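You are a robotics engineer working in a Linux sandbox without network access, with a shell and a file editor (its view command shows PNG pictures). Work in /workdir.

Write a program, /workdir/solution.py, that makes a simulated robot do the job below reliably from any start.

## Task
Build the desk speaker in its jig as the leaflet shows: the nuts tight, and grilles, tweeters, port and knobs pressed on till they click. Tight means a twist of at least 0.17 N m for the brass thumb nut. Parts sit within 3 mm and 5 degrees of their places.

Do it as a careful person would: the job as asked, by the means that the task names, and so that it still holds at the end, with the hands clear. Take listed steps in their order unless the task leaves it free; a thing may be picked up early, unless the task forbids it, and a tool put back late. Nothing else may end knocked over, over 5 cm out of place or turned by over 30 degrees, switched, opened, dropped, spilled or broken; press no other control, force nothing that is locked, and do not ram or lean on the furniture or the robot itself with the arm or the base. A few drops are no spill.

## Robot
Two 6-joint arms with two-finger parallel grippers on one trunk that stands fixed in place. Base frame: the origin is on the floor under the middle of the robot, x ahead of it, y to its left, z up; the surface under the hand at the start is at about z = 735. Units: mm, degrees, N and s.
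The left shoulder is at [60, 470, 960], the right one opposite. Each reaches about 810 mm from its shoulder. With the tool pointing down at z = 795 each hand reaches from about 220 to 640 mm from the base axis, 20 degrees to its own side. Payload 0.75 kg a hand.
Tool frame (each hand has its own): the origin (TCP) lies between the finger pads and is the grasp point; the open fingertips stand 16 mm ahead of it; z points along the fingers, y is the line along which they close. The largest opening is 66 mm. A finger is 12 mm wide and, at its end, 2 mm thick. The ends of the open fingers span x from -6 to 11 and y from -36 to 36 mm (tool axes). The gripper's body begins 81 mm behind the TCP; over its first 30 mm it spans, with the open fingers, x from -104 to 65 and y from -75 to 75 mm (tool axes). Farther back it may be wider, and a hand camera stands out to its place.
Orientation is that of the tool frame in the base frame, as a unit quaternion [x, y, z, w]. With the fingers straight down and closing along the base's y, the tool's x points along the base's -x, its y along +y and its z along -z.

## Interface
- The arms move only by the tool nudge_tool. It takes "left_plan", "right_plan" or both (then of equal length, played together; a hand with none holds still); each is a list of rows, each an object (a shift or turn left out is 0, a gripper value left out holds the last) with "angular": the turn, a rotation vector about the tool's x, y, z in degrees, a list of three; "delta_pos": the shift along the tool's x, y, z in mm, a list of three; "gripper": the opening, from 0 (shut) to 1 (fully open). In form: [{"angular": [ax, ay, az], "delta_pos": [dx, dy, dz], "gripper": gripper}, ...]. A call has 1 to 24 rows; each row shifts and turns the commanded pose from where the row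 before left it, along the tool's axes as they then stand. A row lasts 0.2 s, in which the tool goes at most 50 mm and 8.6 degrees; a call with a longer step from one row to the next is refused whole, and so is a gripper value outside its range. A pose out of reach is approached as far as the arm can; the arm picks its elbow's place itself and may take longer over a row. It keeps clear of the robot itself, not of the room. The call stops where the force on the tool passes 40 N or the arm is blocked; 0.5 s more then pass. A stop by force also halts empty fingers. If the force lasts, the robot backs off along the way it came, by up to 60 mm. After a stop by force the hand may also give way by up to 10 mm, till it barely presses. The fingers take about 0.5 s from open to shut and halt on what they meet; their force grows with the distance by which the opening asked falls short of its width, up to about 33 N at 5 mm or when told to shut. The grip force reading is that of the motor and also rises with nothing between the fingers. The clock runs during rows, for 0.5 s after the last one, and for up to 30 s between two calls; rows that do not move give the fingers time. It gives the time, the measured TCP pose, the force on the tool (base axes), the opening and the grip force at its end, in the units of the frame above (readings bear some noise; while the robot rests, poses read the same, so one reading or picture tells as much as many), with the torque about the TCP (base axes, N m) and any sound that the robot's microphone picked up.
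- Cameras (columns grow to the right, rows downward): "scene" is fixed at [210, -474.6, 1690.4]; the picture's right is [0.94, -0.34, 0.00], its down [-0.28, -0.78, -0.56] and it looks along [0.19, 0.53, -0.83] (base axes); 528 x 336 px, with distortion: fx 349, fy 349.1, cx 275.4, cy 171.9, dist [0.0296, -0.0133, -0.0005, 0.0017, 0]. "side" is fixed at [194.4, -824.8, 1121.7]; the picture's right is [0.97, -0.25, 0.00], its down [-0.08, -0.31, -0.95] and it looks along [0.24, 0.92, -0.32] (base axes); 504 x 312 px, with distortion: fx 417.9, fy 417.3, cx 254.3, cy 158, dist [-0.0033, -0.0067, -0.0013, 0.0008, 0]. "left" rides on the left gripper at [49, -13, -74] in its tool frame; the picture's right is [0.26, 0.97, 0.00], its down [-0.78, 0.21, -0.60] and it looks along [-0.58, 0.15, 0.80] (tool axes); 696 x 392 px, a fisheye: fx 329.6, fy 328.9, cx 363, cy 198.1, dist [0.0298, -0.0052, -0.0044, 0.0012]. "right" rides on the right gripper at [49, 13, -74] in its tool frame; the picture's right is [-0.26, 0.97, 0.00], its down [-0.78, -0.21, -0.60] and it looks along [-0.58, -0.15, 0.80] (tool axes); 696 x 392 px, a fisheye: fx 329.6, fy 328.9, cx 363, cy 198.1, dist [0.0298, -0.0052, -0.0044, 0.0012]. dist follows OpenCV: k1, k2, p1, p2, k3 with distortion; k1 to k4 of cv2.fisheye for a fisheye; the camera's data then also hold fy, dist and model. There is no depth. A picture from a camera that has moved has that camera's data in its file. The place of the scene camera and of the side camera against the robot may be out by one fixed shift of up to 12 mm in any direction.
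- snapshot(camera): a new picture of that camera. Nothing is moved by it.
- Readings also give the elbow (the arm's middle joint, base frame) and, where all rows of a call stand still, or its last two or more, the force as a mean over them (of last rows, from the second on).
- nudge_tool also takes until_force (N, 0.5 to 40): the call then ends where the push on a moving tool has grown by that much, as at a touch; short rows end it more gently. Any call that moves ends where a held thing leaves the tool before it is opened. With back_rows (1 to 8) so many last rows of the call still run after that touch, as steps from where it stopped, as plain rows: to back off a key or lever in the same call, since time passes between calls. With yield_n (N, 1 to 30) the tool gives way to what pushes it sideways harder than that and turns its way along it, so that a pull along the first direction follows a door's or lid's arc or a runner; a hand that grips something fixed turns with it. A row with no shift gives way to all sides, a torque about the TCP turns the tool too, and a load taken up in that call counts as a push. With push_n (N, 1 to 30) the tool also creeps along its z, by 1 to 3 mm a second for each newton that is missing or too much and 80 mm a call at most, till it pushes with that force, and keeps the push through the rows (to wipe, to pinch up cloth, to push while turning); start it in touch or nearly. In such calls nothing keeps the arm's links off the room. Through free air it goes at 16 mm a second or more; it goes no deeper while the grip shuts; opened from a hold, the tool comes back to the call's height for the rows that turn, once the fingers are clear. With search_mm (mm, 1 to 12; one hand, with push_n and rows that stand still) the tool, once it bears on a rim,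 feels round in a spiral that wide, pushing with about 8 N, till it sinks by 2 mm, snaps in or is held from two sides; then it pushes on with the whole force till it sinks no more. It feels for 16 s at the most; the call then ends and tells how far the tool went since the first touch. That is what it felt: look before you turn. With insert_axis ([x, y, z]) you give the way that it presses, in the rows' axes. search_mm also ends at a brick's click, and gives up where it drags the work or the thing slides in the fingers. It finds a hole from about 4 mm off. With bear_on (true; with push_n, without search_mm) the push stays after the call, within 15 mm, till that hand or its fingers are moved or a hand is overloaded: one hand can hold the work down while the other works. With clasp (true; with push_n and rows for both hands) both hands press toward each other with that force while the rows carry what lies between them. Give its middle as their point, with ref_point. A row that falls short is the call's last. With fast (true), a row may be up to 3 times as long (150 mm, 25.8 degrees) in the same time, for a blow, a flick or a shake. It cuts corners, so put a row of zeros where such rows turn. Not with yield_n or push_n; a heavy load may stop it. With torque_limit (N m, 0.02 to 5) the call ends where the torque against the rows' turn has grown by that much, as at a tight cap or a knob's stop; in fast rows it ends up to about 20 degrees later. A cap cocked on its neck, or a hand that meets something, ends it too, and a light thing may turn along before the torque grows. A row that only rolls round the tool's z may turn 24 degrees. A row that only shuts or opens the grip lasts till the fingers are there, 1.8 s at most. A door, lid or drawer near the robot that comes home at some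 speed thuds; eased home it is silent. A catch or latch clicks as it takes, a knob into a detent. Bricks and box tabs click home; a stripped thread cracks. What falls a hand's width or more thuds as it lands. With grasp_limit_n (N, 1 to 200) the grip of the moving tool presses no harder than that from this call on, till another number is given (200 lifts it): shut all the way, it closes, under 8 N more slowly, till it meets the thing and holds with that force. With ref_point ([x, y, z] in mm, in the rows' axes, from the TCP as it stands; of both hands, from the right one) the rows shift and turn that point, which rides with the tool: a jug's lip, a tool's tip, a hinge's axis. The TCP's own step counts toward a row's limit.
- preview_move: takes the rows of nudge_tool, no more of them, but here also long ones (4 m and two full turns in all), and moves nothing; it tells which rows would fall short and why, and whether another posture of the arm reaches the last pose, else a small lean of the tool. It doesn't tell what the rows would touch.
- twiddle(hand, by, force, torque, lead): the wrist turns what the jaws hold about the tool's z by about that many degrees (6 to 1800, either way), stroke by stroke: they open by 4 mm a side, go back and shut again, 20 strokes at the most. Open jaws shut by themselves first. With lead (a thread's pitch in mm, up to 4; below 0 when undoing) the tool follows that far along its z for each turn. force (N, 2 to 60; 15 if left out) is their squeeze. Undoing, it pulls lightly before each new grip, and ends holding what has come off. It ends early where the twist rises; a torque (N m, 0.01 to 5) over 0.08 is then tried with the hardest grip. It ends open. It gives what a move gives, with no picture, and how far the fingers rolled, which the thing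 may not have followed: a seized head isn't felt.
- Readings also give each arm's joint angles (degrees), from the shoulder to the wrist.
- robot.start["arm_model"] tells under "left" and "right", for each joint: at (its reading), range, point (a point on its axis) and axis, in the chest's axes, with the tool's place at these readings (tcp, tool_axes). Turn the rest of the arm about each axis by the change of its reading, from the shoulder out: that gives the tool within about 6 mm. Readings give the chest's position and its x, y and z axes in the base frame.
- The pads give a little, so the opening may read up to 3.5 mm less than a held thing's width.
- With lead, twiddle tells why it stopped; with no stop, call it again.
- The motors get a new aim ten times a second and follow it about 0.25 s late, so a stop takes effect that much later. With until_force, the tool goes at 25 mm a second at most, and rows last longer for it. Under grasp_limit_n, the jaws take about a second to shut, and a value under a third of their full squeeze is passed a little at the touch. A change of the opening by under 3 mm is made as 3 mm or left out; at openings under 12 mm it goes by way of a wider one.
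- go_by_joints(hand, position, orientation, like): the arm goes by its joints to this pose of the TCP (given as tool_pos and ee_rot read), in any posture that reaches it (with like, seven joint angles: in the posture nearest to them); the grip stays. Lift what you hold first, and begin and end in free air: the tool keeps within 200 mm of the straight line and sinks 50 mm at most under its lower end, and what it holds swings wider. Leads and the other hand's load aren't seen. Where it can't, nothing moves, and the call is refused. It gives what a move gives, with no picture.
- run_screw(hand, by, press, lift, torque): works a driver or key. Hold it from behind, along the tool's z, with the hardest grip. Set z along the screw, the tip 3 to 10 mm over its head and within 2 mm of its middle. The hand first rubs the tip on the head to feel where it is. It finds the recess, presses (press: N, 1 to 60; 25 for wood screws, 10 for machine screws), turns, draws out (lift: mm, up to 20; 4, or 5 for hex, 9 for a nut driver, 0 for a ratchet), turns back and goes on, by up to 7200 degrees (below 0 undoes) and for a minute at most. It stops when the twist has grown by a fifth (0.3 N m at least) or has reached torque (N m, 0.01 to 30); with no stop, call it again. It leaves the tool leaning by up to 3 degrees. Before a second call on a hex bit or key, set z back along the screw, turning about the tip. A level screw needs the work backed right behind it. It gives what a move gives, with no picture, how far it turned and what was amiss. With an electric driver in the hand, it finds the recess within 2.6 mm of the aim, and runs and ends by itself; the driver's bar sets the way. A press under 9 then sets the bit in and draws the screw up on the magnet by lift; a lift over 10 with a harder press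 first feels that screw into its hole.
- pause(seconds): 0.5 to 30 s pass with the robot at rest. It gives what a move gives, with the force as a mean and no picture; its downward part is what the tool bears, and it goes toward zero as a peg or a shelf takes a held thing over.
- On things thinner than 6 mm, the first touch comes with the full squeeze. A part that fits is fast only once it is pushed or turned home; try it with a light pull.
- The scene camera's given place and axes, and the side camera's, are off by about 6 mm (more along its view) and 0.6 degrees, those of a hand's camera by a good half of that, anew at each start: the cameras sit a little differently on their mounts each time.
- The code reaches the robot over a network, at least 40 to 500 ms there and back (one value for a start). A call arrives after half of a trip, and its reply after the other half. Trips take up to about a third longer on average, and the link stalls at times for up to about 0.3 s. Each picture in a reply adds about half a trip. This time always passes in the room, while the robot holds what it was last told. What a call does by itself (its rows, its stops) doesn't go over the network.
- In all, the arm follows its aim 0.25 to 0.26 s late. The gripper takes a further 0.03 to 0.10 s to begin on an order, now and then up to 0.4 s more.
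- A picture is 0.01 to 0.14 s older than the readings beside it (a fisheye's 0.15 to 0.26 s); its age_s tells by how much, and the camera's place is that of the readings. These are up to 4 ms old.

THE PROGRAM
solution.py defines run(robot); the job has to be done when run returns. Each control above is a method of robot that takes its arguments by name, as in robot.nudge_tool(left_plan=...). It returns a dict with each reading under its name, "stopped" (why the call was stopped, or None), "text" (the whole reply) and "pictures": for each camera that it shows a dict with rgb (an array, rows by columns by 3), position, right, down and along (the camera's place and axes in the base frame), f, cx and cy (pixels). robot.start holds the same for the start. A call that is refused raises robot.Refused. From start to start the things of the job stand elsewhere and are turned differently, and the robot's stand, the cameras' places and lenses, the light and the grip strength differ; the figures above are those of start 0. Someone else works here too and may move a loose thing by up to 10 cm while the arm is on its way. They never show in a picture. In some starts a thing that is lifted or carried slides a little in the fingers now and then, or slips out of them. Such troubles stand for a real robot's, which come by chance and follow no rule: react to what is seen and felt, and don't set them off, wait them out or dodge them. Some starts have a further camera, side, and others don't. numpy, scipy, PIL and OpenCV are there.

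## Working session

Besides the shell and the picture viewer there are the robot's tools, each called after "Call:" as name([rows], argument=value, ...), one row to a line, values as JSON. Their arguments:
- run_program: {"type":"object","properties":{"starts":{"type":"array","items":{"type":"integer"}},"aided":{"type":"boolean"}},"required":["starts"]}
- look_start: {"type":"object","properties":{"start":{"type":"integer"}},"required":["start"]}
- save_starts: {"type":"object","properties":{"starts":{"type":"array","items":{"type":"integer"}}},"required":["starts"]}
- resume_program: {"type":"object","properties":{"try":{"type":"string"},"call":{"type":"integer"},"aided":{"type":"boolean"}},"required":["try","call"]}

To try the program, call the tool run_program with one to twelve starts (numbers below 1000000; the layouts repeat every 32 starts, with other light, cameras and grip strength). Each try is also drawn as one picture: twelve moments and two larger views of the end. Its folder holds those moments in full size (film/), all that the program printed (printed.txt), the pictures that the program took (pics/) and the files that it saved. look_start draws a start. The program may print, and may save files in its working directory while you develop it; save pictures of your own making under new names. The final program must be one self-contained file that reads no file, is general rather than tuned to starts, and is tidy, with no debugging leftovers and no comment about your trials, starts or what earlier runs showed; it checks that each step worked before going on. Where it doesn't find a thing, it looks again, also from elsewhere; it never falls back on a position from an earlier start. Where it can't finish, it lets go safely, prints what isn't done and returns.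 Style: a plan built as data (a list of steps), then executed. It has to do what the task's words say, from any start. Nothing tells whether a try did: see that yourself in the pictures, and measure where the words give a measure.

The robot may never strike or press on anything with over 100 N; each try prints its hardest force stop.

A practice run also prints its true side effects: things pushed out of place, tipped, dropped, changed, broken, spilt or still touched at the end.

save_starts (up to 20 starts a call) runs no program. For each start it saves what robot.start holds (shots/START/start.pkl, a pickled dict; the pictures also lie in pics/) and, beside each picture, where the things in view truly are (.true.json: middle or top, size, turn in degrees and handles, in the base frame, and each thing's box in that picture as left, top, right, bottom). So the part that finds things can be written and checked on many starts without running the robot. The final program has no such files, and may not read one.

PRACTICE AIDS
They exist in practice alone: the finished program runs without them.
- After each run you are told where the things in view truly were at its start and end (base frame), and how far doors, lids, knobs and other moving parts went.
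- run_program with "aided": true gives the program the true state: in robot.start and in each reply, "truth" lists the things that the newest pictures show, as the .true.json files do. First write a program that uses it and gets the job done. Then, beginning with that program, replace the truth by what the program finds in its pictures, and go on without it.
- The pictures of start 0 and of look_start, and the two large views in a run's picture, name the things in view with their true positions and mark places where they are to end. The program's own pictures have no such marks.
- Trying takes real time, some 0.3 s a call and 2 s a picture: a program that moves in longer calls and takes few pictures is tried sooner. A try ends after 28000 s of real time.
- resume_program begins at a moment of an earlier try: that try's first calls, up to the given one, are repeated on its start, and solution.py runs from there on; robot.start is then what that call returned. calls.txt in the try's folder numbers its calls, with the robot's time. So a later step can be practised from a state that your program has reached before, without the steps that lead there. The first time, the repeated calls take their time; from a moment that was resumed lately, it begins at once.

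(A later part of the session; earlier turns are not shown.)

```bash
cd /workdir/src; wc -l *; cat a_base.py b_shape.py c_view.py
```

```text
   102 a_base.py
   169 b_shape.py
   157 c_view.py
   198 d_models.py
   162 e_kin.py
    90 f_find.py
   264 g_arms.py
   194 h_bench.py
   171 i_plan.py
   204 j_move.py
   215 k_hand.py
   284 l_work.py
    43 m_run.py
  2253 total
from contextlib import suppress
from itertools import product

import cv2
import numpy as np
from scipy.spatial.transform import Rotation

cv2.setNumThreads(1)

# ---------------------------------------------------------------------------------------------
# Poses: 4 x 4 matrices, millimetres and degrees
# ---------------------------------------------------------------------------------------------

UP = np.array([0.0, 0.0, 1.0])
TABLE = 735.0


def rot_y(angle):
    c, s = np.cos(np.radians(angle)), np.sin(np.radians(angle))
    return np.array([[c, 0, s], [0, 1, 0], [-s, 0, c]])


def rot_z(angle):
    c, s = np.cos(np.radians(angle)), np.sin(np.radians(angle))
    return np.array([[c, -s, 0], [s, c, 0], [0, 0, 1]])


def rot(vector):
    return cv2.Rodrigues(np.radians(np.asarray(vector, float)))[0]


def rotvec(R):
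    return Rotation.from_matrix(R).as_rotvec(degrees=True)


def pose(p=(0, 0, 0), R=None):
    T = np.eye(4)
    T[:3, 3] = p
    if R is not None:
        T[:3, :3] = R
    return T


def upright(x, y, z, yaw=0.0):
    return pose((x, y, z), rot_z(yaw))


def inv(T):
    return pose(-T[:3, :3].T @ T[:3, 3], T[:3, :3].T)


def apply(T, points):
    return np.asarray(points, float) @ T[:3, :3].T + T[:3, 3]


def shifted(T, by):
    return pose(T[:3, 3] + by, T[:3, :3])


def lifted(T, height):
    return shifted(T, height * UP)


def turned(T, R, pivot):
    return pose(pivot + R @ (T[:3, 3] - pivot), R @ T[:3, :3])


def twisted(T, twist, pivot):
    """T turned by twist[3:] about the pivot, then shifted by twist[:3]."""
    return shifted(turned(T, rot(twist[3:]), pivot), twist[:3])


def twist_between(A, B, pivot):
    """The twist about the pivot that takes A to B."""
    D = B @ inv(A)
    return np.r_[apply(D, pivot) - pivot, rotvec(D[:3, :3])]


def yaw_of(T):
    return np.degrees(np.arctan2(T[1, 0] - T[0, 1], T[0, 0] + T[1, 1]))


def levelled(T):
    return upright(*T[:3, 3], yaw_of(T))


def tilt_of(T):
    return np.degrees(np.arccos(np.clip(T[2, 2], -1, 1)))


def wrap(angle, period=360.0):
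    return (angle + period / 2) % period - period / 2


def unit(v):
    return v / np.maximum(np.linalg.norm(v, axis=-1, keepdims=True), 1e-12)


def distance(A, B):
    """The level distance between two poses."""
    return float(np.linalg.norm(A[:2, 3] - B[:2, 3]))


# ---------------------------------------------------------------------------------------------
# Shapes: coloured boxes and upright cylinders
# ---------------------------------------------------------------------------------------------

SIDE_SHADE = 0.55


def box(x, y, z, colour, edges=True):
    return "box", np.array([sorted(x), sorted(y), sorted(z)], float).T.ravel(), colour, edges


def cylinder(x, y, z, diameter, colour, edges=True):
    return "cylinder", np.array([x, y, z[0], diameter / 2, 0, z[1]], float), colour, edges


def spot(x, y, z, diameter, colour):
    """A hole or a round patch in a top face."""
    return cylinder(x, y, (z, z + 0.02), diameter, colour)


def span(middle, size):
    return middle - size / 2, middle + size / 2


class Shape:
    """A rigid thing made of solids, with points spread along its edges.

    plain: it looks so like its surroundings that the light decides which side of an edge is the brighter."""

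    ROUNDING = 0.0

    def __init__(self, solids, spacing=3.0, plain=False):
        solids = sorted(solids, key=lambda solid: solid[0])
        self.solids = solids
        self.boxes = np.array([s[1] for s in solids if s[0] == "box"]).reshape(-1, 6)
        self.cylinders = np.array([s[1] for s in solids if s[0] == "cylinder"]).reshape(-1, 6)
        self.colours = np.array([s[2] for s in solids], float)
        self.spacing, self.plain = spacing, plain
        rows = [np.c_[points, tangents, np.full(len(points), i)]
                for i, (kind, size, _, edges) in enumerate(solids) if edges
                for points, tangents in (self._box_edges if kind == "box" else self._rims)(size)]
        self.rigid_edges = np.vstack(rows + [np.zeros((0, 7))])
        ends = np.vstack([self.boxes[:, :3], self.boxes[:, 3:]] + [
            [[x - r, y - r, z0], [x + r, y + r, z1]] for x, y, z0, r, _, z1 in self.cylinders])
        self.low, self.high = ends.min(0), ends.max(0)

    def _spread(self, start, end):
        count = max(1, int(np.linalg.norm(end - start) / self.spacing))
        along = (np.arange(count) + 0.5)[:, None] / count
        return start + along * (end - start), np.tile(unit(end - start), (count, 1))

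    def _box_edges(self, size):
        for axis in range(3):
            for a in (0, 3):
                for b in (0, 3):
                    i, j = (axis + 1) % 3, (axis + 2) % 3
                    start = size[:3].copy()
                    start[i], start[j] = size[i + a], size[j + b]
                    end = start.copy()
                    end[axis] = size[axis + 3]
                    if end[axis] - start[axis] > 1.0:
                        yield self._spread(start, end)

    def _rims(self, size):
        x, y, z0, radius, _, z1 = size
        angle = np.linspace(0, 2 * np.pi, max(10, int(2 * np.pi * radius / self.spacing)), False)
        c, s = np.cos(angle), np.sin(angle)
        for z in (z1, z0) if z1 - z0 > 0.5 else (z1,):
            yield np.c_[x + radius * c, y + radius * s, z + 0 * c], np.c_[-s, c, 0 * c]

    def edges(self, eye):
        """Rows of point, tangent and solid, with the cylinders' outlines as seen from the eye."""
        rows = [self.rigid_edges]
        for i, (x, y, z0, radius, _, z1) in enumerate(self.cylinders, len(self.boxes)):
            away = np.hypot(eye[0] - x, eye[1] - y)
            if self.solids[i][3] and z1 - z0 > 2 and away > radius * 1.2:
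                for side in (-1, 1):
                    a = np.arctan2(eye[1] - y, eye[0] - x) + side * np.arccos(radius / away)
                    foot = np.array([x + radius * np.cos(a), y + radius * np.sin(a), z0])
                    points, tangents = self._spread(foot, foot + (z1 - z0) * UP)
                    rows.append(np.c_[points, tangents, np.full(len(points), i)])
        return np.vstack(rows)

    def cast(self, eye, rays):
        """How far each ray goes till it meets the shape, and the colour there."""
        reach = np.full(len(rays), np.inf)
        colour = np.zeros((len(rays), 3))
        inverse = 1 / np.where(np.abs(rays) < 1e-9, 1e-9, rays)
        a, b = (self.low - eye) * inverse, (self.high - eye) * inverse
        near = np.flatnonzero(np.minimum(a, b).max(1) <= np.maximum(a, b).min(1))
        if not len(near):
            return reach, colour
        rays, inverse = rays[near], inverse[near]

        def slab(table, axis):
            a = np.outer(inverse[:, axis], table[:, axis] - eye[axis])
            b = np.outer(inverse[:, axis], table[:, axis + 3] - eye[axis])
            return np.minimum(a, b), np.maximum(a, b)

        (x0, x1), (y0, y1) = slab(self.boxes, 0), slab(self.boxes, 1)
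        offset = self.cylinders[:, :2] - eye[:2]
        flat = np.maximum((rays[:, :2] ** 2).sum(1), 1e-12)[:, None]
        middle = rays[:, :2] @ offset.T / flat
        half = middle ** 2 - ((offset ** 2).sum(1) - self.cylinders[:, 3] ** 2) / flat
        half = np.where(half > 0, np.sqrt(np.abs(half)), -1.0)
        side_in = np.hstack([np.maximum(x0, y0), middle - half])
        side_out = np.hstack([np.minimum(x1, y1), middle + half])
        top_in, top_out = slab(np.vstack([self.boxes, self.cylinders]), 2)
        enter = np.maximum(side_in, top_in)
        enter[(enter > np.minimum(side_out, top_out)) | (enter < 0)] = np.inf
        first = np.arange(len(rays)), enter.argmin(1)
        reach[near] = enter[first]
        shade = np.where(top_in[first] > side_in[first], 1.0, SIDE_SHADE)
        colour[near] = self.colours[first[1]] * shade[:, None]
        return reach, colour

    def seen(self, view, T, others=(), most=500):
        """The edge points in sight, with the colour step that is expected across each: zero for any."""
        rows = self.edges(apply(inv(T), view.eye))
        rows = rows[view.shows(view.project(apply(T, rows[:, :3])))]
        if len(rows) > 4 * most:
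            rows = rows[np.linspace(0, len(rows) - 1, 4 * most).astype(int)]
        points = apply(T, rows[:, :3])
        pixels, normals = view.normals(points, rows[:, 3:6] @ T[:3, :3].T)
        probes = (1.3 + 1.6 * self.ROUNDING) * normals
        rays = view.rays(np.vstack([pixels, pixels - probes, pixels + probes]))
        reach, colour, _ = cast_scene([(self, T), *others], view.eye, rays)
        reach, colour = reach.reshape(3, -1), colour.reshape(3, -1, 3)
        step = colour[2] - colour[1]
        contrast = np.linalg.norm(step, axis=1) / (np.linalg.norm(colour[1] + colour[2], axis=1) + 1)
        in_front = reach[0] > np.linalg.norm(points - view.eye, axis=1) - 0.3 - self.ROUNDING
        seen = in_front & (self.plain | (contrast > 0.06))
        step[self.plain & (contrast < 0.36)] = 0
        return rows[seen], unit(step[seen])


class Cushion(Shape):
    """A box with rounded edges."""

    ROUNDING = 2.5

    def __init__(self, length, width, height, colour):
        super().__init__([box(span(0, length), span(0, width), (0, height), colour)])
        inner = np.array([self.low + self.ROUNDING, self.high - self.ROUNDING])
        self.core = Shape([box(*inner.T, colour)], 2.0).rigid_edges

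    def edges(self, eye):
        """The outline lies where the sight grazes the rounding, a crease half way round it."""
        points, tangents = self.core[:, :3], self.core[:, 3:6]
        corner = np.sign(points - (self.low + self.high) / 2) * (1 - np.abs(tangents))
        faces_in_sight = ((eye - points) * corner > self.ROUNDING).sum(1)
        outward = unit(np.cross(eye - points, tangents))
        outward *= np.sign((outward * corner).sum(1))[:, None]
        outward[faces_in_sight == 2] = unit(corner[faces_in_sight == 2])
        return np.c_[points + self.ROUNDING * outward, self.core[:, 3:]][faces_in_sight > 0]


def cast_scene(things, eye, rays):
    """Casts rays against (shape, pose) pairs and the table: their reach, colour and thing."""
    reach = np.where(rays[:, 2] < 0, (TABLE - 0.5 - eye[2]) / np.minimum(rays[:, 2], -1e-9), 1e5)
    colour = np.tile(np.array(GREY, float), (len(rays), 1))
    which = np.full(len(rays), -1)
    for i, (shape, T) in enumerate(things):
        far, seen = shape.cast(apply(inv(T), eye), rays @ T[:3, :3])
        nearer = far < reach + (30 if i == 0 else 0) * (which < 0)
        reach[nearer], colour[nearer], which[nearer] = far[nearer], seen[nearer], i
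    return reach, colour, which


# ---------------------------------------------------------------------------------------------
# Pictures, and fitting shapes to their edges
# ---------------------------------------------------------------------------------------------

class Fit:
    """A fitted pose: how well it is pinned down, and what share of its edges was found."""

    def __init__(self, T, information=None, share=0.0, count=0):
        self.T, self.information, self.share, self.count = T, information, share, count


class View:
    """One picture of a hand's fisheye camera, with the camera's pose T."""

    def __init__(self, picture, T):
        self.T = T
        self.image = cv2.GaussianBlur(picture["rgb"].astype(np.float32), (0, 0), 0.7)
        self.focal = np.array([picture["f"], picture.get("fy", picture["f"])])
        self.centre = np.array([picture["cx"], picture["cy"]])
        self.dist = np.asarray(picture["dist"], float)
        self.size = np.array(self.image.shape[1::-1])
        self.free = np.zeros(self.image.shape[:2], np.uint8)
        cv2.circle(self.free, tuple(int(c) for c in self.centre), int(1.08 * self.focal[0]), 1, -1)
        self.free[:3] = self.free[-3:] = self.free[:, :3] = self.free[:, -3:] = 0

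    @property
    def eye(self):
        return self.T[:3, 3]

    def _bent(self, angle):
        return angle * np.polyval(np.r_[self.dist[::-1], 1], angle ** 2)

    def project(self, points):
        local = (points - self.eye) @ self.T[:3, :3]
        radius = np.maximum(np.hypot(local[..., 0], local[..., 1]), 1e-9)
        angle = np.arctan2(radius, local[..., 2])
        bent = np.where(angle < 1.4, self._bent(angle), angle + 0.1)
        return self.centre + self.focal * local[..., :2] * (bent / radius)[..., None]

    def rays(self, pixels):
        flat = (np.asarray(pixels, float) - self.centre) / self.focal
        bent = np.maximum(np.linalg.norm(flat, axis=-1), 1e-9)
        angle = bent
        for _ in range(4):
            angle = angle + bent - self._bent(angle)
        local = np.concatenate([flat * (np.sin(angle) / bent)[..., None], np.cos(angle)[..., None]], -1)
        return local @ self.T[:3, :3].T

    def on_level(self, pixels, z):
        rays = self.rays(pixels)
        return self.eye + rays * ((z - self.eye[2]) / np.minimum(rays[..., 2:], -1e-3))

    def sample(self, pixels, image=None):
        image = self.image if image is None else image
        grid = np.asarray(pixels, np.float32).reshape(len(pixels), -1, 2)
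        values = cv2.remap(image, grid, None, cv2.INTER_LINEAR, borderMode=cv2.BORDER_REPLICATE)
        return values.reshape(np.shape(pixels)[:-1] + image.shape[2:])

    def shows(self, pixels):
        u = np.clip(np.rint(pixels), 0, self.size - 1).astype(int)
        return self.free[u[..., 1], u[..., 0]] > 0

    def hide(self, corners, margin=7):
        """Takes a convex piece of the hand out of what the picture is said to show."""
        along = np.linspace(0, 1, 6)[:, None, None, None]
        pixels = self.project((corners[:, None] * along + corners[None] * (1 - along)).reshape(-1, 3))
        hull = cv2.convexHull(np.rint(pixels).astype(np.int32))
        cv2.fillConvexPoly(self.free, hull, 0)
        cv2.polylines(self.free, [hull], True, 0, margin)

    def normals(self, points, tangents):
        pixels = self.project(points)
        along = unit(self.project(points + 0.1 * tangents) - pixels)
        return pixels, np.c_[-along[:, 1], along[:, 0]]

    def edge_offsets(self, pixels, normals, steps, reach):
        """How far along its normal each edge lies in the picture, and how marked it is."""
        offsets = np.arange(-reach - 1.5, reach + 1.6, 0.5)
        line = pixels[:, None] + offsets[None, :, None] * normals[:, None]
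        aside = np.c_[normals[:, 1], -normals[:, 0]][:, None]
        profile = sum(self.sample(line + k * aside) for k in (-1.2, 0, 1.2)) / 3
        change = profile[:, 2:] - profile[:, :-2]
        size = np.linalg.norm(change, axis=2)
        agreement = np.einsum("nkc,nc->nk", change, steps) / (size + 1e-3) + ~steps.any(1)[:, None]
        slope = size * np.clip(0.25 + 1.5 * agreement, 0, 1) * self.shows(line[:, 1:-1])
        middle = slope[:, 1:-1]
        peak = (middle >= slope[:, :-2]) & (middle > slope[:, 2:])
        marked = middle / (np.linalg.norm(profile[:, 2:-2], axis=2) + 60)
        merit = np.minimum(marked, 0.1) * peak * np.exp(-0.8 * (offsets[2:-2] / reach) ** 2)
        i, k = np.arange(len(pixels)), merit.argmax(1)
        a, b, c = slope[i, k], slope[i, k + 1], slope[i, k + 2]
        fine = np.clip(0.25 * (c - a) / np.maximum(2 * b - a - c, 1e-6), -0.3, 0.3)
        return offsets[2:-2][k] + fine, marked[i, k] * peak[i, k]

    def fit(self, shape, start, leeway, pivot=None, others=(), reaches=(6, 3, 2), prior=None):
        """Moves the shape from its start pose onto the picture's edges.

        leeway: how far the pose may be from the prior, as a twist about the pivot."""
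        prior = start if prior is None else prior
        pivot = prior[:3, 3] if pivot is None else pivot
        stiffness = np.diag(1 / np.square(leeway)) if np.ndim(leeway) == 1 else np.linalg.inv(leeway)
        twist = twist_between(prior, start, pivot)
        for reach in reaches:
            T = twisted(prior, twist, pivot)
            rows, steps = shape.seen(self, T, others)
            if len(rows) < 6:
                return Fit(T)
            points = apply(T, rows[:, :3])
            pixels, normals = self.normals(points, rows[:, 3:6] @ T[:3, :3].T)
            offsets, marked = self.edge_offsets(pixels, normals, steps, reach)
            pull = np.stack([((self.project(points + 0.1 * e) - pixels) * normals).sum(1) * 10
                             for e in np.eye(3)], 1)
            J = np.hstack([pull, np.radians(np.cross(points - pivot - twist[:3], pull))])
            trust = np.clip((marked - 0.012) / 0.04, 0, 1) * min(1.0, 60 / len(rows))
            change = np.zeros(6)
            for scale in np.geomspace(reach, max(0.5, reach / 6), 7):
                weight = trust / (1 + ((offsets - J @ change) / scale) ** 2) ** 2 / max(0.5, reach / 6) ** 2
                information = J.T @ (J * weight[:, None])
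                change = np.linalg.solve(information + stiffness, J.T @ (weight * offsets) - stiffness @ twist)
            twist = twist_between(prior, twisted(T, change, pivot + twist[:3]), pivot)
        found = (np.abs(offsets - J @ change) < 1.0) & (marked > 0.02)
        return Fit(twisted(prior, twist, pivot), information, found.mean(), int(found.sum()))

    def best_shifts(self, shape, T, radius, others=(), count=1):
        """The shifts in the picture that lay most of the shape's edges on matching ones."""
        rows, steps = shape.seen(self, T, others, most=300)
        if len(rows) < 6:
            return []
        pick = np.linspace(0, len(rows) - 1, min(len(rows), 250)).astype(int)
        rows, steps = rows[pick], steps[pick]
        pixels, normals = self.normals(apply(T, rows[:, :3]), rows[:, 3:6] @ T[:3, :3].T)
        soft = cv2.GaussianBlur(self.image, (0, 0), 1.5)
        scale = (self.free / (np.linalg.norm(soft, axis=2) + 60))[..., None].astype(np.float32)
        slopes = np.dstack([np.gradient(soft, axis=1) * scale, np.gradient(soft, axis=0) * scale])
        slopes = np.pad(slopes, ((radius, radius), (radius, radius), (0, 0)))
        total = np.zeros((radius + 1, radius + 1), np.float32)
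        for (u, v), normal, step in zip(np.rint(pixels).astype(int), normals, steps):
            patch = slopes[v:v + 2 * radius + 1:2, u:u + 2 * radius + 1:2]
            across = patch[..., :3] * np.float32(normal[0]) + patch[..., 3:] * np.float32(normal[1])
            total += np.clip(across @ np.float32(step) if step.any() else np.abs(across).sum(2) / 2, -0.01, 0.03)
        peaks = np.argwhere(total == cv2.dilate(total, np.ones((5, 5))))
        peaks = peaks[np.argsort(-total[tuple(peaks.T)])[:count]]
        return [(total[v, u] / len(rows) / 0.03, pixels.mean(0), 2.0 * np.array([u, v]) - radius)
                for v, u in peaks]

    def search(self, shape, prior, leeway, pivot, radius, others=(), variants=(), tries=2):
        """Fits a shape that may be far from its prior in the picture."""
        starts = []
        for T in (prior, *variants):
            for score, middle, shift in self.best_shifts(shape, T, radius, others, tries):
                a, b = self.rays([middle, middle + shift])
                starts.append((score, turned(T, rot(np.degrees(np.cross(a, b))), self.eye)))
        starts.sort(key=lambda start: -start[0])
        fits = [self.fit(shape, T, leeway, pivot, others, (12, 8, 5, 3, 2), prior) for _, T in starts[:tries]]
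        return max(fits, key=lambda fit: fit.share, default=Fit(prior))
```

```bash
cd /workdir/src; cat d_models.py e_kin.py
```

```text
# ---------------------------------------------------------------------------------------------
# The kit. Each part's origin is the middle of its underside, its axes are the cabinet's when fitted
# ---------------------------------------------------------------------------------------------

GREY, PLY, WALNUT, SHADOW = (165, 165, 162), (235, 190, 130), (125, 85, 55), (45, 35, 25)
BLACK, BRASS, SILVER, WHITE = (35, 33, 32), (215, 165, 45), (215, 215, 215), (235, 232, 222)
RED, GREEN, BLUE, FOAM = (200, 25, 28), (20, 125, 55), (15, 100, 200), (215, 200, 105)
STEEL = (150, 155, 147)

CABINET_FOOT = TABLE - 0.7
FLOOR, RIM, FACE, STUD_TOP, SHAFT_TOP = 8.8, 69.7, 78.7, 87.0, 89.8
END_WALL = 135.5
SIGNS = (1, -1)
STUDS = [(-50, 120), (50, 120), (-50, -120), (50, -120)]


def cabinet_solids():
    solids = [box((-61, 61), (-131, 131), (0, FLOOR), (200, 160, 110), False)]
    solids += [cylinder(x, y, (RIM, STUD_TOP), 5, SILVER) for x, y in STUDS]
    for s in SIGNS:
        solids += [box((s * 61, s * 70), (-140, 140), (0, RIM), WALNUT),
                   box((-61, 61), (s * 131, s * 140), (0, RIM), WALNUT),
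                   box((s * 60.99, s * 61), (-131, 131), (FLOOR, FLOOR + 0.01), WALNUT),
                   box((-61, 61), (s * 130.99, s * 131), (FLOOR, FLOOR + 0.01), WALNUT),
                   cylinder(16, s * 21, (FLOOR, 17.7), 4, (170, 115, 20)),
                   box((-48.2, -3.8), (s * 33.9, s * 36.7), (FLOOR, 16.3), BLACK),
                   box((-48.2, -45.4), (s * 14.4, s * 36.7), (FLOOR, 16.3), BLACK),
                   box((-6.6, -3.8), (s * 14.4, s * 36.7), (FLOOR, 16.3), BLACK)]
        for u in SIGNS:
            solids += [box((u * 39.3, u * 61), (s * 109.3, s * 131), (FLOOR, RIM), PLY)]
            solids += [box((u * 55.1, u * 61), (s * 42 + k * 3.4, s * 42 + k * 8.5), (FLOOR, 66.9), PLY)
                       for k in SIGNS]
    return solids


def baffle_solids(z=0.0):
    holes = [(-26, 0, 28)] + [(x, y, 6.3) for x, y in STUDS]
    for s in SIGNS:
        holes += [(-18, s * 78, 42), (38, s * 78, 24), (39, s * 16, 9)]
    return [box((-70, 70), (-140, 140), (z, z + 9), (245, 195, 125))] + [
        spot(x, y, z + 9, diameter, SHADOW) for x, y, diameter in holes]


def closed_cabinet_solids():
    return [box((-70, 70), (-140, 140), (0, RIM), WALNUT), *baffle_solids(RIM),
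            *[cylinder(x, y, (FACE, STUD_TOP), 5, SILVER) for x, y in STUDS],
            *[cylinder(39, s * 16, (FACE, SHAFT_TOP - 1), 6, STEEL) for s in SIGNS]]


def amplifier_solids():
    solids = [box(span(0, 44.4), span(0, 56.8), (0, 1.6), GREEN), box((-19.1, -5.1), span(0, 21.6), (1.6, 20.5), BLACK)]
    for s in SIGNS:
        solids += [box(span(8, 17.3), span(s * 16, 15.3), (1.6, 24.55), (60, 130, 85), False),
                   box(span(8, 17.3), span(s * 16, 15.3), (24.55, 24.6), WHITE),
                   cylinder(8, s * 16, (24.6, 78.5), 6, STEEL), spot(8, s * 16, 80.5, 4.2, WHITE),
                   spot(-15, s * 21, 1.6, 4.3, (75, 85, 72))]
    return solids


def pad_shape(width):
    return Cushion(78, width, 28, FOAM)


OUTWARD_PITCHES = (0, 8, 16, 20, 24, 28, 32, 40)
PITCHES = OUTWARD_PITCHES + (-10, -20, -30)


class Grip:
    """Where the fingertips go on a part, how the hand may be turned there, and what counts against it."""

    def __init__(self, point, width, yaws=(0,), pitches=PITCHES, cost=0.0):
        self.point, self.width, self.cost = np.array(point, float), width, cost
        self.turns = list(product(yaws, pitches))

    def tool(self, yaw, pitch):
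        """The tool's pose in the part's axes, with the fingertips' lowest corner at the grip's height."""
        R = pointing(yaw, pitch)
        return pose(self.point + TIP_HALF_WIDTH * abs(R[2, 0]) * UP - R @ TIP, R)


class Kind:
    """A sort of part.

    outline: the height and size of its plainest rim. period: the least turn that leaves it the same.
    foot: the height that it lies at in the kit. crisp: whether its edges tell how far away it is.
    rim: the opening at which the fingertips bear on its rim, to press it home."""

    def __init__(self, name, shape, outline, colour, period, grips,
                 foot=TABLE, weight=0.3, squeeze=200, crisp=True, rim=None):
        self.name, self.shape, self.colour = name, shape, np.array(colour, float)
        self.level, self.size, self.period, self.grips = outline[0], outline[1:], period, grips
        self.foot, self.weight, self.squeeze, self.crisp, self.rim = foot, weight, squeeze, crisp, rim
        self.round = len(self.size) == 1
        self.height = self.shape.high[2]
        self.radius = self.size[0] / 2 if self.round else float(np.hypot(*self.shape.high[:2]))
        self.middle = self.height / 2 * UP


def round_kind(name, solids, level, diameter, colour, grip_height, rim=None):
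    return Kind(name, Shape(solids, 1.5), (level, diameter), colour, 15, [Grip((0, 0, grip_height), diameter)], rim=rim)


CABINET = Kind("cabinet", Shape(cabinet_solids()), (RIM, 140, 280), (150, 110, 70), 180, [])
CLOSED_CABINET = Shape(closed_cabinet_solids())
# One finger goes into the port's hole, and the more it slants, the farther forward.
BAFFLE = Kind("baffle", Shape(baffle_solids()), (9, 140, 280), PLY, 360,
              [Grip((-53.8, s * pitch / 6, pitch / 20 - 1), 32.5, (s * 90,), (pitch,))
               for s in SIGNS for pitch in (0, 8, 16, 24, 28, 32, 36)], foot=TABLE + 20, weight=2.0)
AMPLIFIER = Kind("amplifier", Shape(amplifier_solids(), 2.0), (1.6, 44.4, 56.8), (70, 125, 85), 360,
                 [Grip((8, 0, 12), 47.4, (0, 180)), Grip((4, 0, 17), 47.4, (0, 180), cost=0.8),
                  Grip((8, 0, 62), 38, (0, 180), cost=3.5)])
BATTERY = Kind("battery", Shape([box(span(0, 34.7), span(0, 63.2), (1, 18.3), BLUE),
                                 box(span(0, 16.4), span(0, 50.8), (18.3, 18.6), WHITE)], 2.0),
               (17, 37, 66), (100, 150, 210), 180,
               [Grip((0, y, z), 37, (90,), cost=0.03 * abs(y) + 0.2 * (z - 9))
                for y in (0, 10, -10, 20, -20, 26, -26) for z in (9, 12)], weight=0.9)
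# Held off its middle, a divider's near end shows to the camera.
DIVIDER = Kind("divider", Shape([box(span(0, 119.6), span(0, 5.6), (0, 60), PLY)], 2.0, plain=True),
               (60, 120.8, 6), PLY, 180,
               [Grip((-30, 0, z), 6, pitches=OUTWARD_PITCHES, cost=0.1 * (z - 35)) for z in (35, 43)],
               foot=TABLE + 5, crisp=False)
PAD = Kind("pad", pad_shape(45.5), (28, 78, 46), FOAM, 180,
           [Grip((x, 0, z), 44, cost=0.02 * abs(x) + 0.4 * (z - 18)) for x in (0, 7, -7, 14, -14) for z in (18, 21)],
           weight=0.0, squeeze=6, crisp=False)
NUT = round_kind("nut", [cylinder(0, 0, (0, 3), 10, BRASS, False), cylinder(0, 0, (3, 12.2), 24.5, BRASS),
                         spot(0, 0, 12.2, 6, SHADOW)], 12.2, 24.5, BRASS, 3.0)
DRIVER = round_kind("driver", [cylinder(0, 0, (0, 11), 32, BLACK), cylinder(0, 0, (11, 16), 33, BLACK, False),
                               cylinder(0, 0, (16, 21), 38, BLACK, False), cylinder(0, 0, (21, 29.2), 51.5, SILVER)],
                    29.2, 51.5, SILVER, 22.0)
GRILLE = round_kind("grille", [cylinder(0, 0, (0, 14.2), 58, (45, 45, 45))], 14.2, 58, (60, 60, 60), 5.0, rim=50)
TWEETER = round_kind("tweeter", [cylinder(0, 0, (0, 10.5), 23, BLACK), cylinder(0, 0, (10.5, 19), 32.3, SILVER),
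                                 spot(0, 0, 19, 21.4, (70, 68, 68))], 19, 32.3, (130, 130, 130), 11.5, rim=27)
PORT = round_kind("port", [cylinder(0, 0, (0, 35.4), 27.4, BLACK), cylinder(0, 0, (35.4, 42.1), 39, (50, 48, 46)),
                           spot(0, 0, 42.1, 26.9, (12, 12, 12))], 42.1, 39, BLACK, 35.5, rim=31)
KNOB = round_kind("knob", [cylinder(0, 0, (0, 15.5), 20.2, RED)], 15.5, 20.2, RED, 5.0, rim=8)

RACK_SLOTS = (22, -22)
RACK = Shape([box(span(0, 84), (y + s * 3.5, y + s * 13), (-5, 18), WALNUT, False) for s in SIGNS for y in RACK_SLOTS])
FULL_RACK = Kind("divider rack", Shape(RACK.solids + [box(span(0, 120.8), span(y, 6), (0, 60), PLY) for y in RACK_SLOTS]),
                 (60, 120.8, 50), (150, 115, 70), 180, [], foot=DIVIDER.foot)
REST = Shape([box(span(0, 140), span(0, 280), (-20, -0.1), GREY)])
JIG = Shape([box((u * 45, u * 95), (s * 115, s * 165), (0, 20), PLY) for u in SIGNS for s in SIGNS])

# ---------------------------------------------------------------------------------------------
# The hand, in tool axes
# ---------------------------------------------------------------------------------------------

MIRROR = {"left": 1, "right": -1}
FULL_OPENING = 66.0
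TIP = np.array([4.5, 0.0, 15.0])
TIP_HALF_WIDTH = 5.0
PINCH = TIP - 6 * UP
# Sections through a finger: z, its two ends along x, and its two faces outward of the opening.
FINGER = [(14.3, (-0.5, 9.5), (0.0, 1.8)), (-38.0, (-19.0, 20.1), (4.8, 22.9)),
          (-50.0, (-23.5, 28.0), (5.0, 36.0)), (-81.0, (-34.0, 30.0), (6.0, 38.0))]
# The undersides of the left hand's body, its far bracket and its camera: two ends as x and z, and the span along y.
HAND_FACES = [((-32, -81), (34, -81), (-75, 75)), ((-32, -105), (-104, -98), (-25, 25)),
              ((34, -86), (57, -69), (-30, 1)), ((57, -69), (76, -85), (-30, 1))]


def finger_pieces(width):
    """The corners of the convex pieces of both fingers."""
    return [np.array([(x, s * (width / 2 + y), z) for z, xs, ys in pair for x in xs for y in ys])
            for s in SIGNS for pair in zip(FINGER, FINGER[1:])]


class FingerOutline:
    """The dark outline of the open fingers, as a hand's own camera sees it."""

    def __init__(self, width):
        (z0, x0, y0), (z1, x1, y1) = FINGER[:2]
        lines = [((x1[0], y1[0], z1), (x0[0], y0[0], z0), 18), ((x0[0], y0[0], z0), (x0[1], y0[0], z0), 4),
                 ((x0[1], y0[1] * 0.7, z0), (x1[1], y1[1], z1), 22)]
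        rows = []
        for s in SIGNS:
            for start, end, count in lines:
                start, end = ((np.add(p, (0, width / 2, 0))) * (1, s, 1) for p in (start, end))
                along = np.linspace(0, 1, count + 2)[1:-1, None]
                rows.append(np.c_[start + along * (end - start), np.tile(-s * unit(end - start), (count, 1))])
        self.rows = np.vstack(rows)

    def seen(self, view, T, others=(), most=None):
        return self.rows, unit(np.ones((len(self.rows), 3)))


def hand_points(side, width):
    """Points spread over the fingers and over the underside of the hand's body."""
    points = []
    for (z0, xs0, ys0), (z1, xs1, ys1) in zip(FINGER, FINGER[1:]):
        for s in np.linspace(0, 1, int((z0 - z1) / 3.5)):
            xs, ys = np.add(xs0, s * np.subtract(xs1, xs0)), np.add(ys0, s * np.subtract(ys1, ys0))
            points += [(x, sign * (width / 2 + y), z0 + s * (z1 - z0))
                       for x in np.linspace(*xs, 5) for y in ys for sign in SIGNS]
    for start, end, ys in HAND_FACES:
        points += [(x, MIRROR[side] * y, z) for x, z in np.linspace(start, end, 7)
                   for y in np.linspace(*ys, 5 + (ys[1] - ys[0]) // 12)]
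    return np.array(points)

# ---------------------------------------------------------------------------------------------
# The arms' geometry, and what the cameras teach about where the hands truly are
# ---------------------------------------------------------------------------------------------

SIDES = ("left", "right")
SHOULDER = {"left": np.array([60.0, 470.0, 960.0]), "right": np.array([60.0, -470.0, 960.0])}
UPPER_ARM, FOREARM, HAND = np.array([59.55, 0.0, 300.0]), 300.0, 199.7
LONGEST_STRETCH, STRAIGHTEST_ELBOW = 603.5, 26.0
JOINT_SIGNS = {"left": np.array([-1, 1, 1, -1, 1, -1]), "right": np.ones(6)}
FINGERS_DOWN = np.diag([-1.0, 1.0, -1.0])


def pointing(yaw=0.0, pitch=0.0):
    """Fingers down, pitched away from the camera's side."""
    return rot_z(yaw) @ rot_y(-pitch) @ FINGERS_DOWN


def chain(side, q):
    """A point on each joint's axis, the axes, and the tool's pose."""
    waist = rot_z(q[0])
    upper = waist @ rot_y(q[1])
    fore = upper @ rot_y(q[2])
    rolled = fore @ rot_z(q[3])
    bent = rolled @ rot_y(q[4])
    elbow = SHOULDER[side] + upper @ UPPER_ARM
    wrist = elbow + FOREARM * fore[:, 2]
    points = np.array([SHOULDER[side], SHOULDER[side], elbow, wrist, wrist, wrist])
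    axes = np.array([UP, waist[:, 1], waist[:, 1], fore[:, 2], rolled[:, 1], bent[:, 2]])
    return points, axes, pose(wrist + HAND * bent[:, 2], bent @ rot_z(q[5]))


def wrist_of(T):
    return T[:3, 3] - HAND * T[:3, 2]


def stretch(side, T):
    return float(np.linalg.norm(wrist_of(T) - SHOULDER[side]))


def joints_of(side, T, longest=605.7):
    """The six joint angles that give the pose, or come nearest to it."""
    w = wrist_of(T) - SHOULDER[side]
    upper, crook = np.linalg.norm(UPPER_ARM), np.arctan2(UPPER_ARM[0], UPPER_ARM[2])
    cosine = (min(w @ w, longest ** 2) - upper ** 2 - FOREARM ** 2) / (2 * upper * FOREARM)
    bend = np.arccos(np.clip(cosine, -1, 1))
    lift = np.arctan2(np.hypot(w[0], w[1]), w[2]) - np.arctan2(FOREARM * np.sin(bend), upper + FOREARM * cosine)
    arm = np.degrees([np.arctan2(w[1], w[0]), lift - crook, bend + crook])
    M = (rot_z(arm[0]) @ rot_y(arm[1] + arm[2])).T @ T[:3, :3]
    hand = np.arctan2(M[1, 2], M[0, 2]), np.arccos(np.clip(M[2, 2], -1, 1)), np.arctan2(M[2, 1], -M[2, 0])
    return np.r_[arm, np.degrees(hand)]


def jacobian(side, q, point):
    """How a point of the hand shifts (mm) and turns (degrees) for a degree of each joint."""
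    points, axes, _ = chain(side, q)
    return np.vstack([np.radians(np.cross(axes, point - points)).T, axes.T])


def blended_joints(side, angles, T):
    """The joint angles that best agree with their own coarse readings and with the tool's read pose."""
    q = np.array(angles, float)[[0, 1, 3, 4, 5, 6]] * JOINT_SIGNS[side]
    tool = chain(side, q)[2]
    weights = 1 / np.array([0.06, 0.06, 0.06, 0.06, 0.06, 0.06])
    J = jacobian(side, q, tool[:3, 3]) * weights[:, None]
    return q + np.linalg.solve(J.T @ J + np.eye(6) / 0.035 ** 2, J.T @ (twist_between(tool, T, tool[:3, 3]) * weights))


def weight_torques(side, q):
    """The torque (N m) of the arm's own weight about each joint."""
    points, axes, tool = chain(side, q)
    centres = np.array([(points[1] + 2 * points[2]) / 3, (points[2] + points[3]) / 2, apply(tool, (-15, 0, -115))])
    masses = np.array([0.8, 0.75, 0.9]) * (np.array([1, 2, 5]) >= np.arange(6)[:, None])
    arms = masses @ centres - masses.sum(1)[:, None] * points
    return 0.00981 * (arms[:, 0] * axes[:, 1] - arms[:, 1] * axes[:, 0])


def picture_pose(picture):
    axes = np.array([picture["right"], picture["down"], picture["along"]], float).T
    return pose(picture["position"], Rotation.from_matrix(axes).as_matrix())


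class Calibration:
    """A Kalman filter over each arm's joint offsets, its sag, its camera's turn, and the cabinet's place."""

    ARM_GUESS = [0, 0, 0, 0, 0, 0, 0, 0, -0.3, 0, -0.15, 0]
    ARM_DOUBT = [2.0, 1.5, 2.0, 2.0, 2.0, 2.0, 0.12, 0.2, 0.5, 0.3, 0.3, 0.3]
    MISFIT = np.diag(np.square([0.7, 0.7, 0.7, 0.15, 0.15, 0.15]))
    USUAL_TORQUES = np.array([7.5, 3.5, 0.15])

    def __init__(self):
        self.x = np.r_[self.ARM_GUESS * 2, 0.0, 0.0, 0.0]
        self.P = np.diag(np.square(self.ARM_DOUBT * 2 + [30.0, 30.0, 5.0]))
        self.mount = {}

    def _own(self, side, x=None):
        return (self.x if x is None else x)[12 * SIDES.index(side):][:12]

    def _errors(self, side, q, x=None):
        own = self._own(side, x)
        errors = own[:6].copy()
        errors[[1, 2, 4]] += own[6:9] * (weight_torques(side, q)[[1, 2, 4]] - self.USUAL_TORQUES)
        return errors

    def tool(self, side, q, x=None):
        """The true pose of the tool when the joints read q."""
        return chain(side, q + self._errors(side, q, x))[2]

    def camera(self, side, q, x=None):
        return self.tool(side, q, x) @ turned(self.mount[side], rot(self._own(side, x)[9:]), TIP)

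    def joints(self, side, T):
        """What the joints read when the tool is truly at T."""
        true = joints_of(side, T, LONGEST_STRETCH)
        return true - self._errors(side, true - self._errors(side, true))

    def longest(self, side):
        """How far the wrist truly is from the shoulder at the straightest that the elbow goes."""
        return stretch(side, chain(side, np.array([0, 0, STRAIGHTEST_ELBOW + self._own(side)[2], 0, 0, 0]))[2])

    def cabinet(self, x=None):
        x = self.x if x is None else x
        return upright(x[24], x[25], CABINET_FOOT, x[26])

    def _sighting(self, side, q, x, seen):
        camera = self.camera(side, q, x)
        return twist_between(self.cabinet(x), camera @ seen, camera[:3, 3])

    def _slopes(self, side, q, x, seen):
        now = self._sighting(side, q, x, seen)
        H = np.zeros((6, 27))
        for i in [*range(12 * SIDES.index(side), 12 * SIDES.index(side) + 12), 24, 25, 26]:
            H[:, i] = (self._sighting(side, q, x + 0.01 * np.eye(27)[i], seen) - now) * 100
        return now, H

    def doubt(self, side, q):
        """The covariance of where the cabinet shows, as a twist about the camera."""
        H = self._slopes(side, q, self.x, inv(self.camera(side, q)) @ self.cabinet())[1]
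        return H @ self.P @ H.T + self.MISFIT

    def learn(self, side, q, seen, information):
        """Takes in a sighting: the cabinet's pose in the camera's axes."""
        noise = np.linalg.inv(information + 1e-3 * np.eye(6)) + self.MISFIT
        x = self.x
        for _ in range(3):
            miss, H = self._slopes(side, q, x, seen)
            gain = self.P @ H.T @ np.linalg.inv(H @ self.P @ H.T + noise)
            x = self.x + gain @ (H @ (x - self.x) - miss)
        self.x, self.P = x, self.P - gain @ H @ self.P


def find_mount(pictures, given):
    """The camera's true pose in tool axes, from where the open fingers stay dark in its pictures."""
    view = View(dict(pictures[0], rgb=np.max([picture["rgb"] for picture in pictures], 0)), given)
    fingers, best = FingerOutline(FULL_OPENING), Fit(pose())
    for start in sorted(product(range(-12, 13, 3), repeat=3), key=np.linalg.norm)[:400]:
        fit = view.fit(fingers, pose(start), [3.5, 3.5, 3.5, 0.25, 0.25, 0.25], view.eye, (), (12, 8, 5, 3, 2), pose())
        best = max(best, fit, key=lambda fit: fit.share)
        if best.share > 0.97:
            break
    trace("mount", best.share, twist_between(given, inv(best.T) @ given, TIP))
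    return inv(best.T) @ given
```

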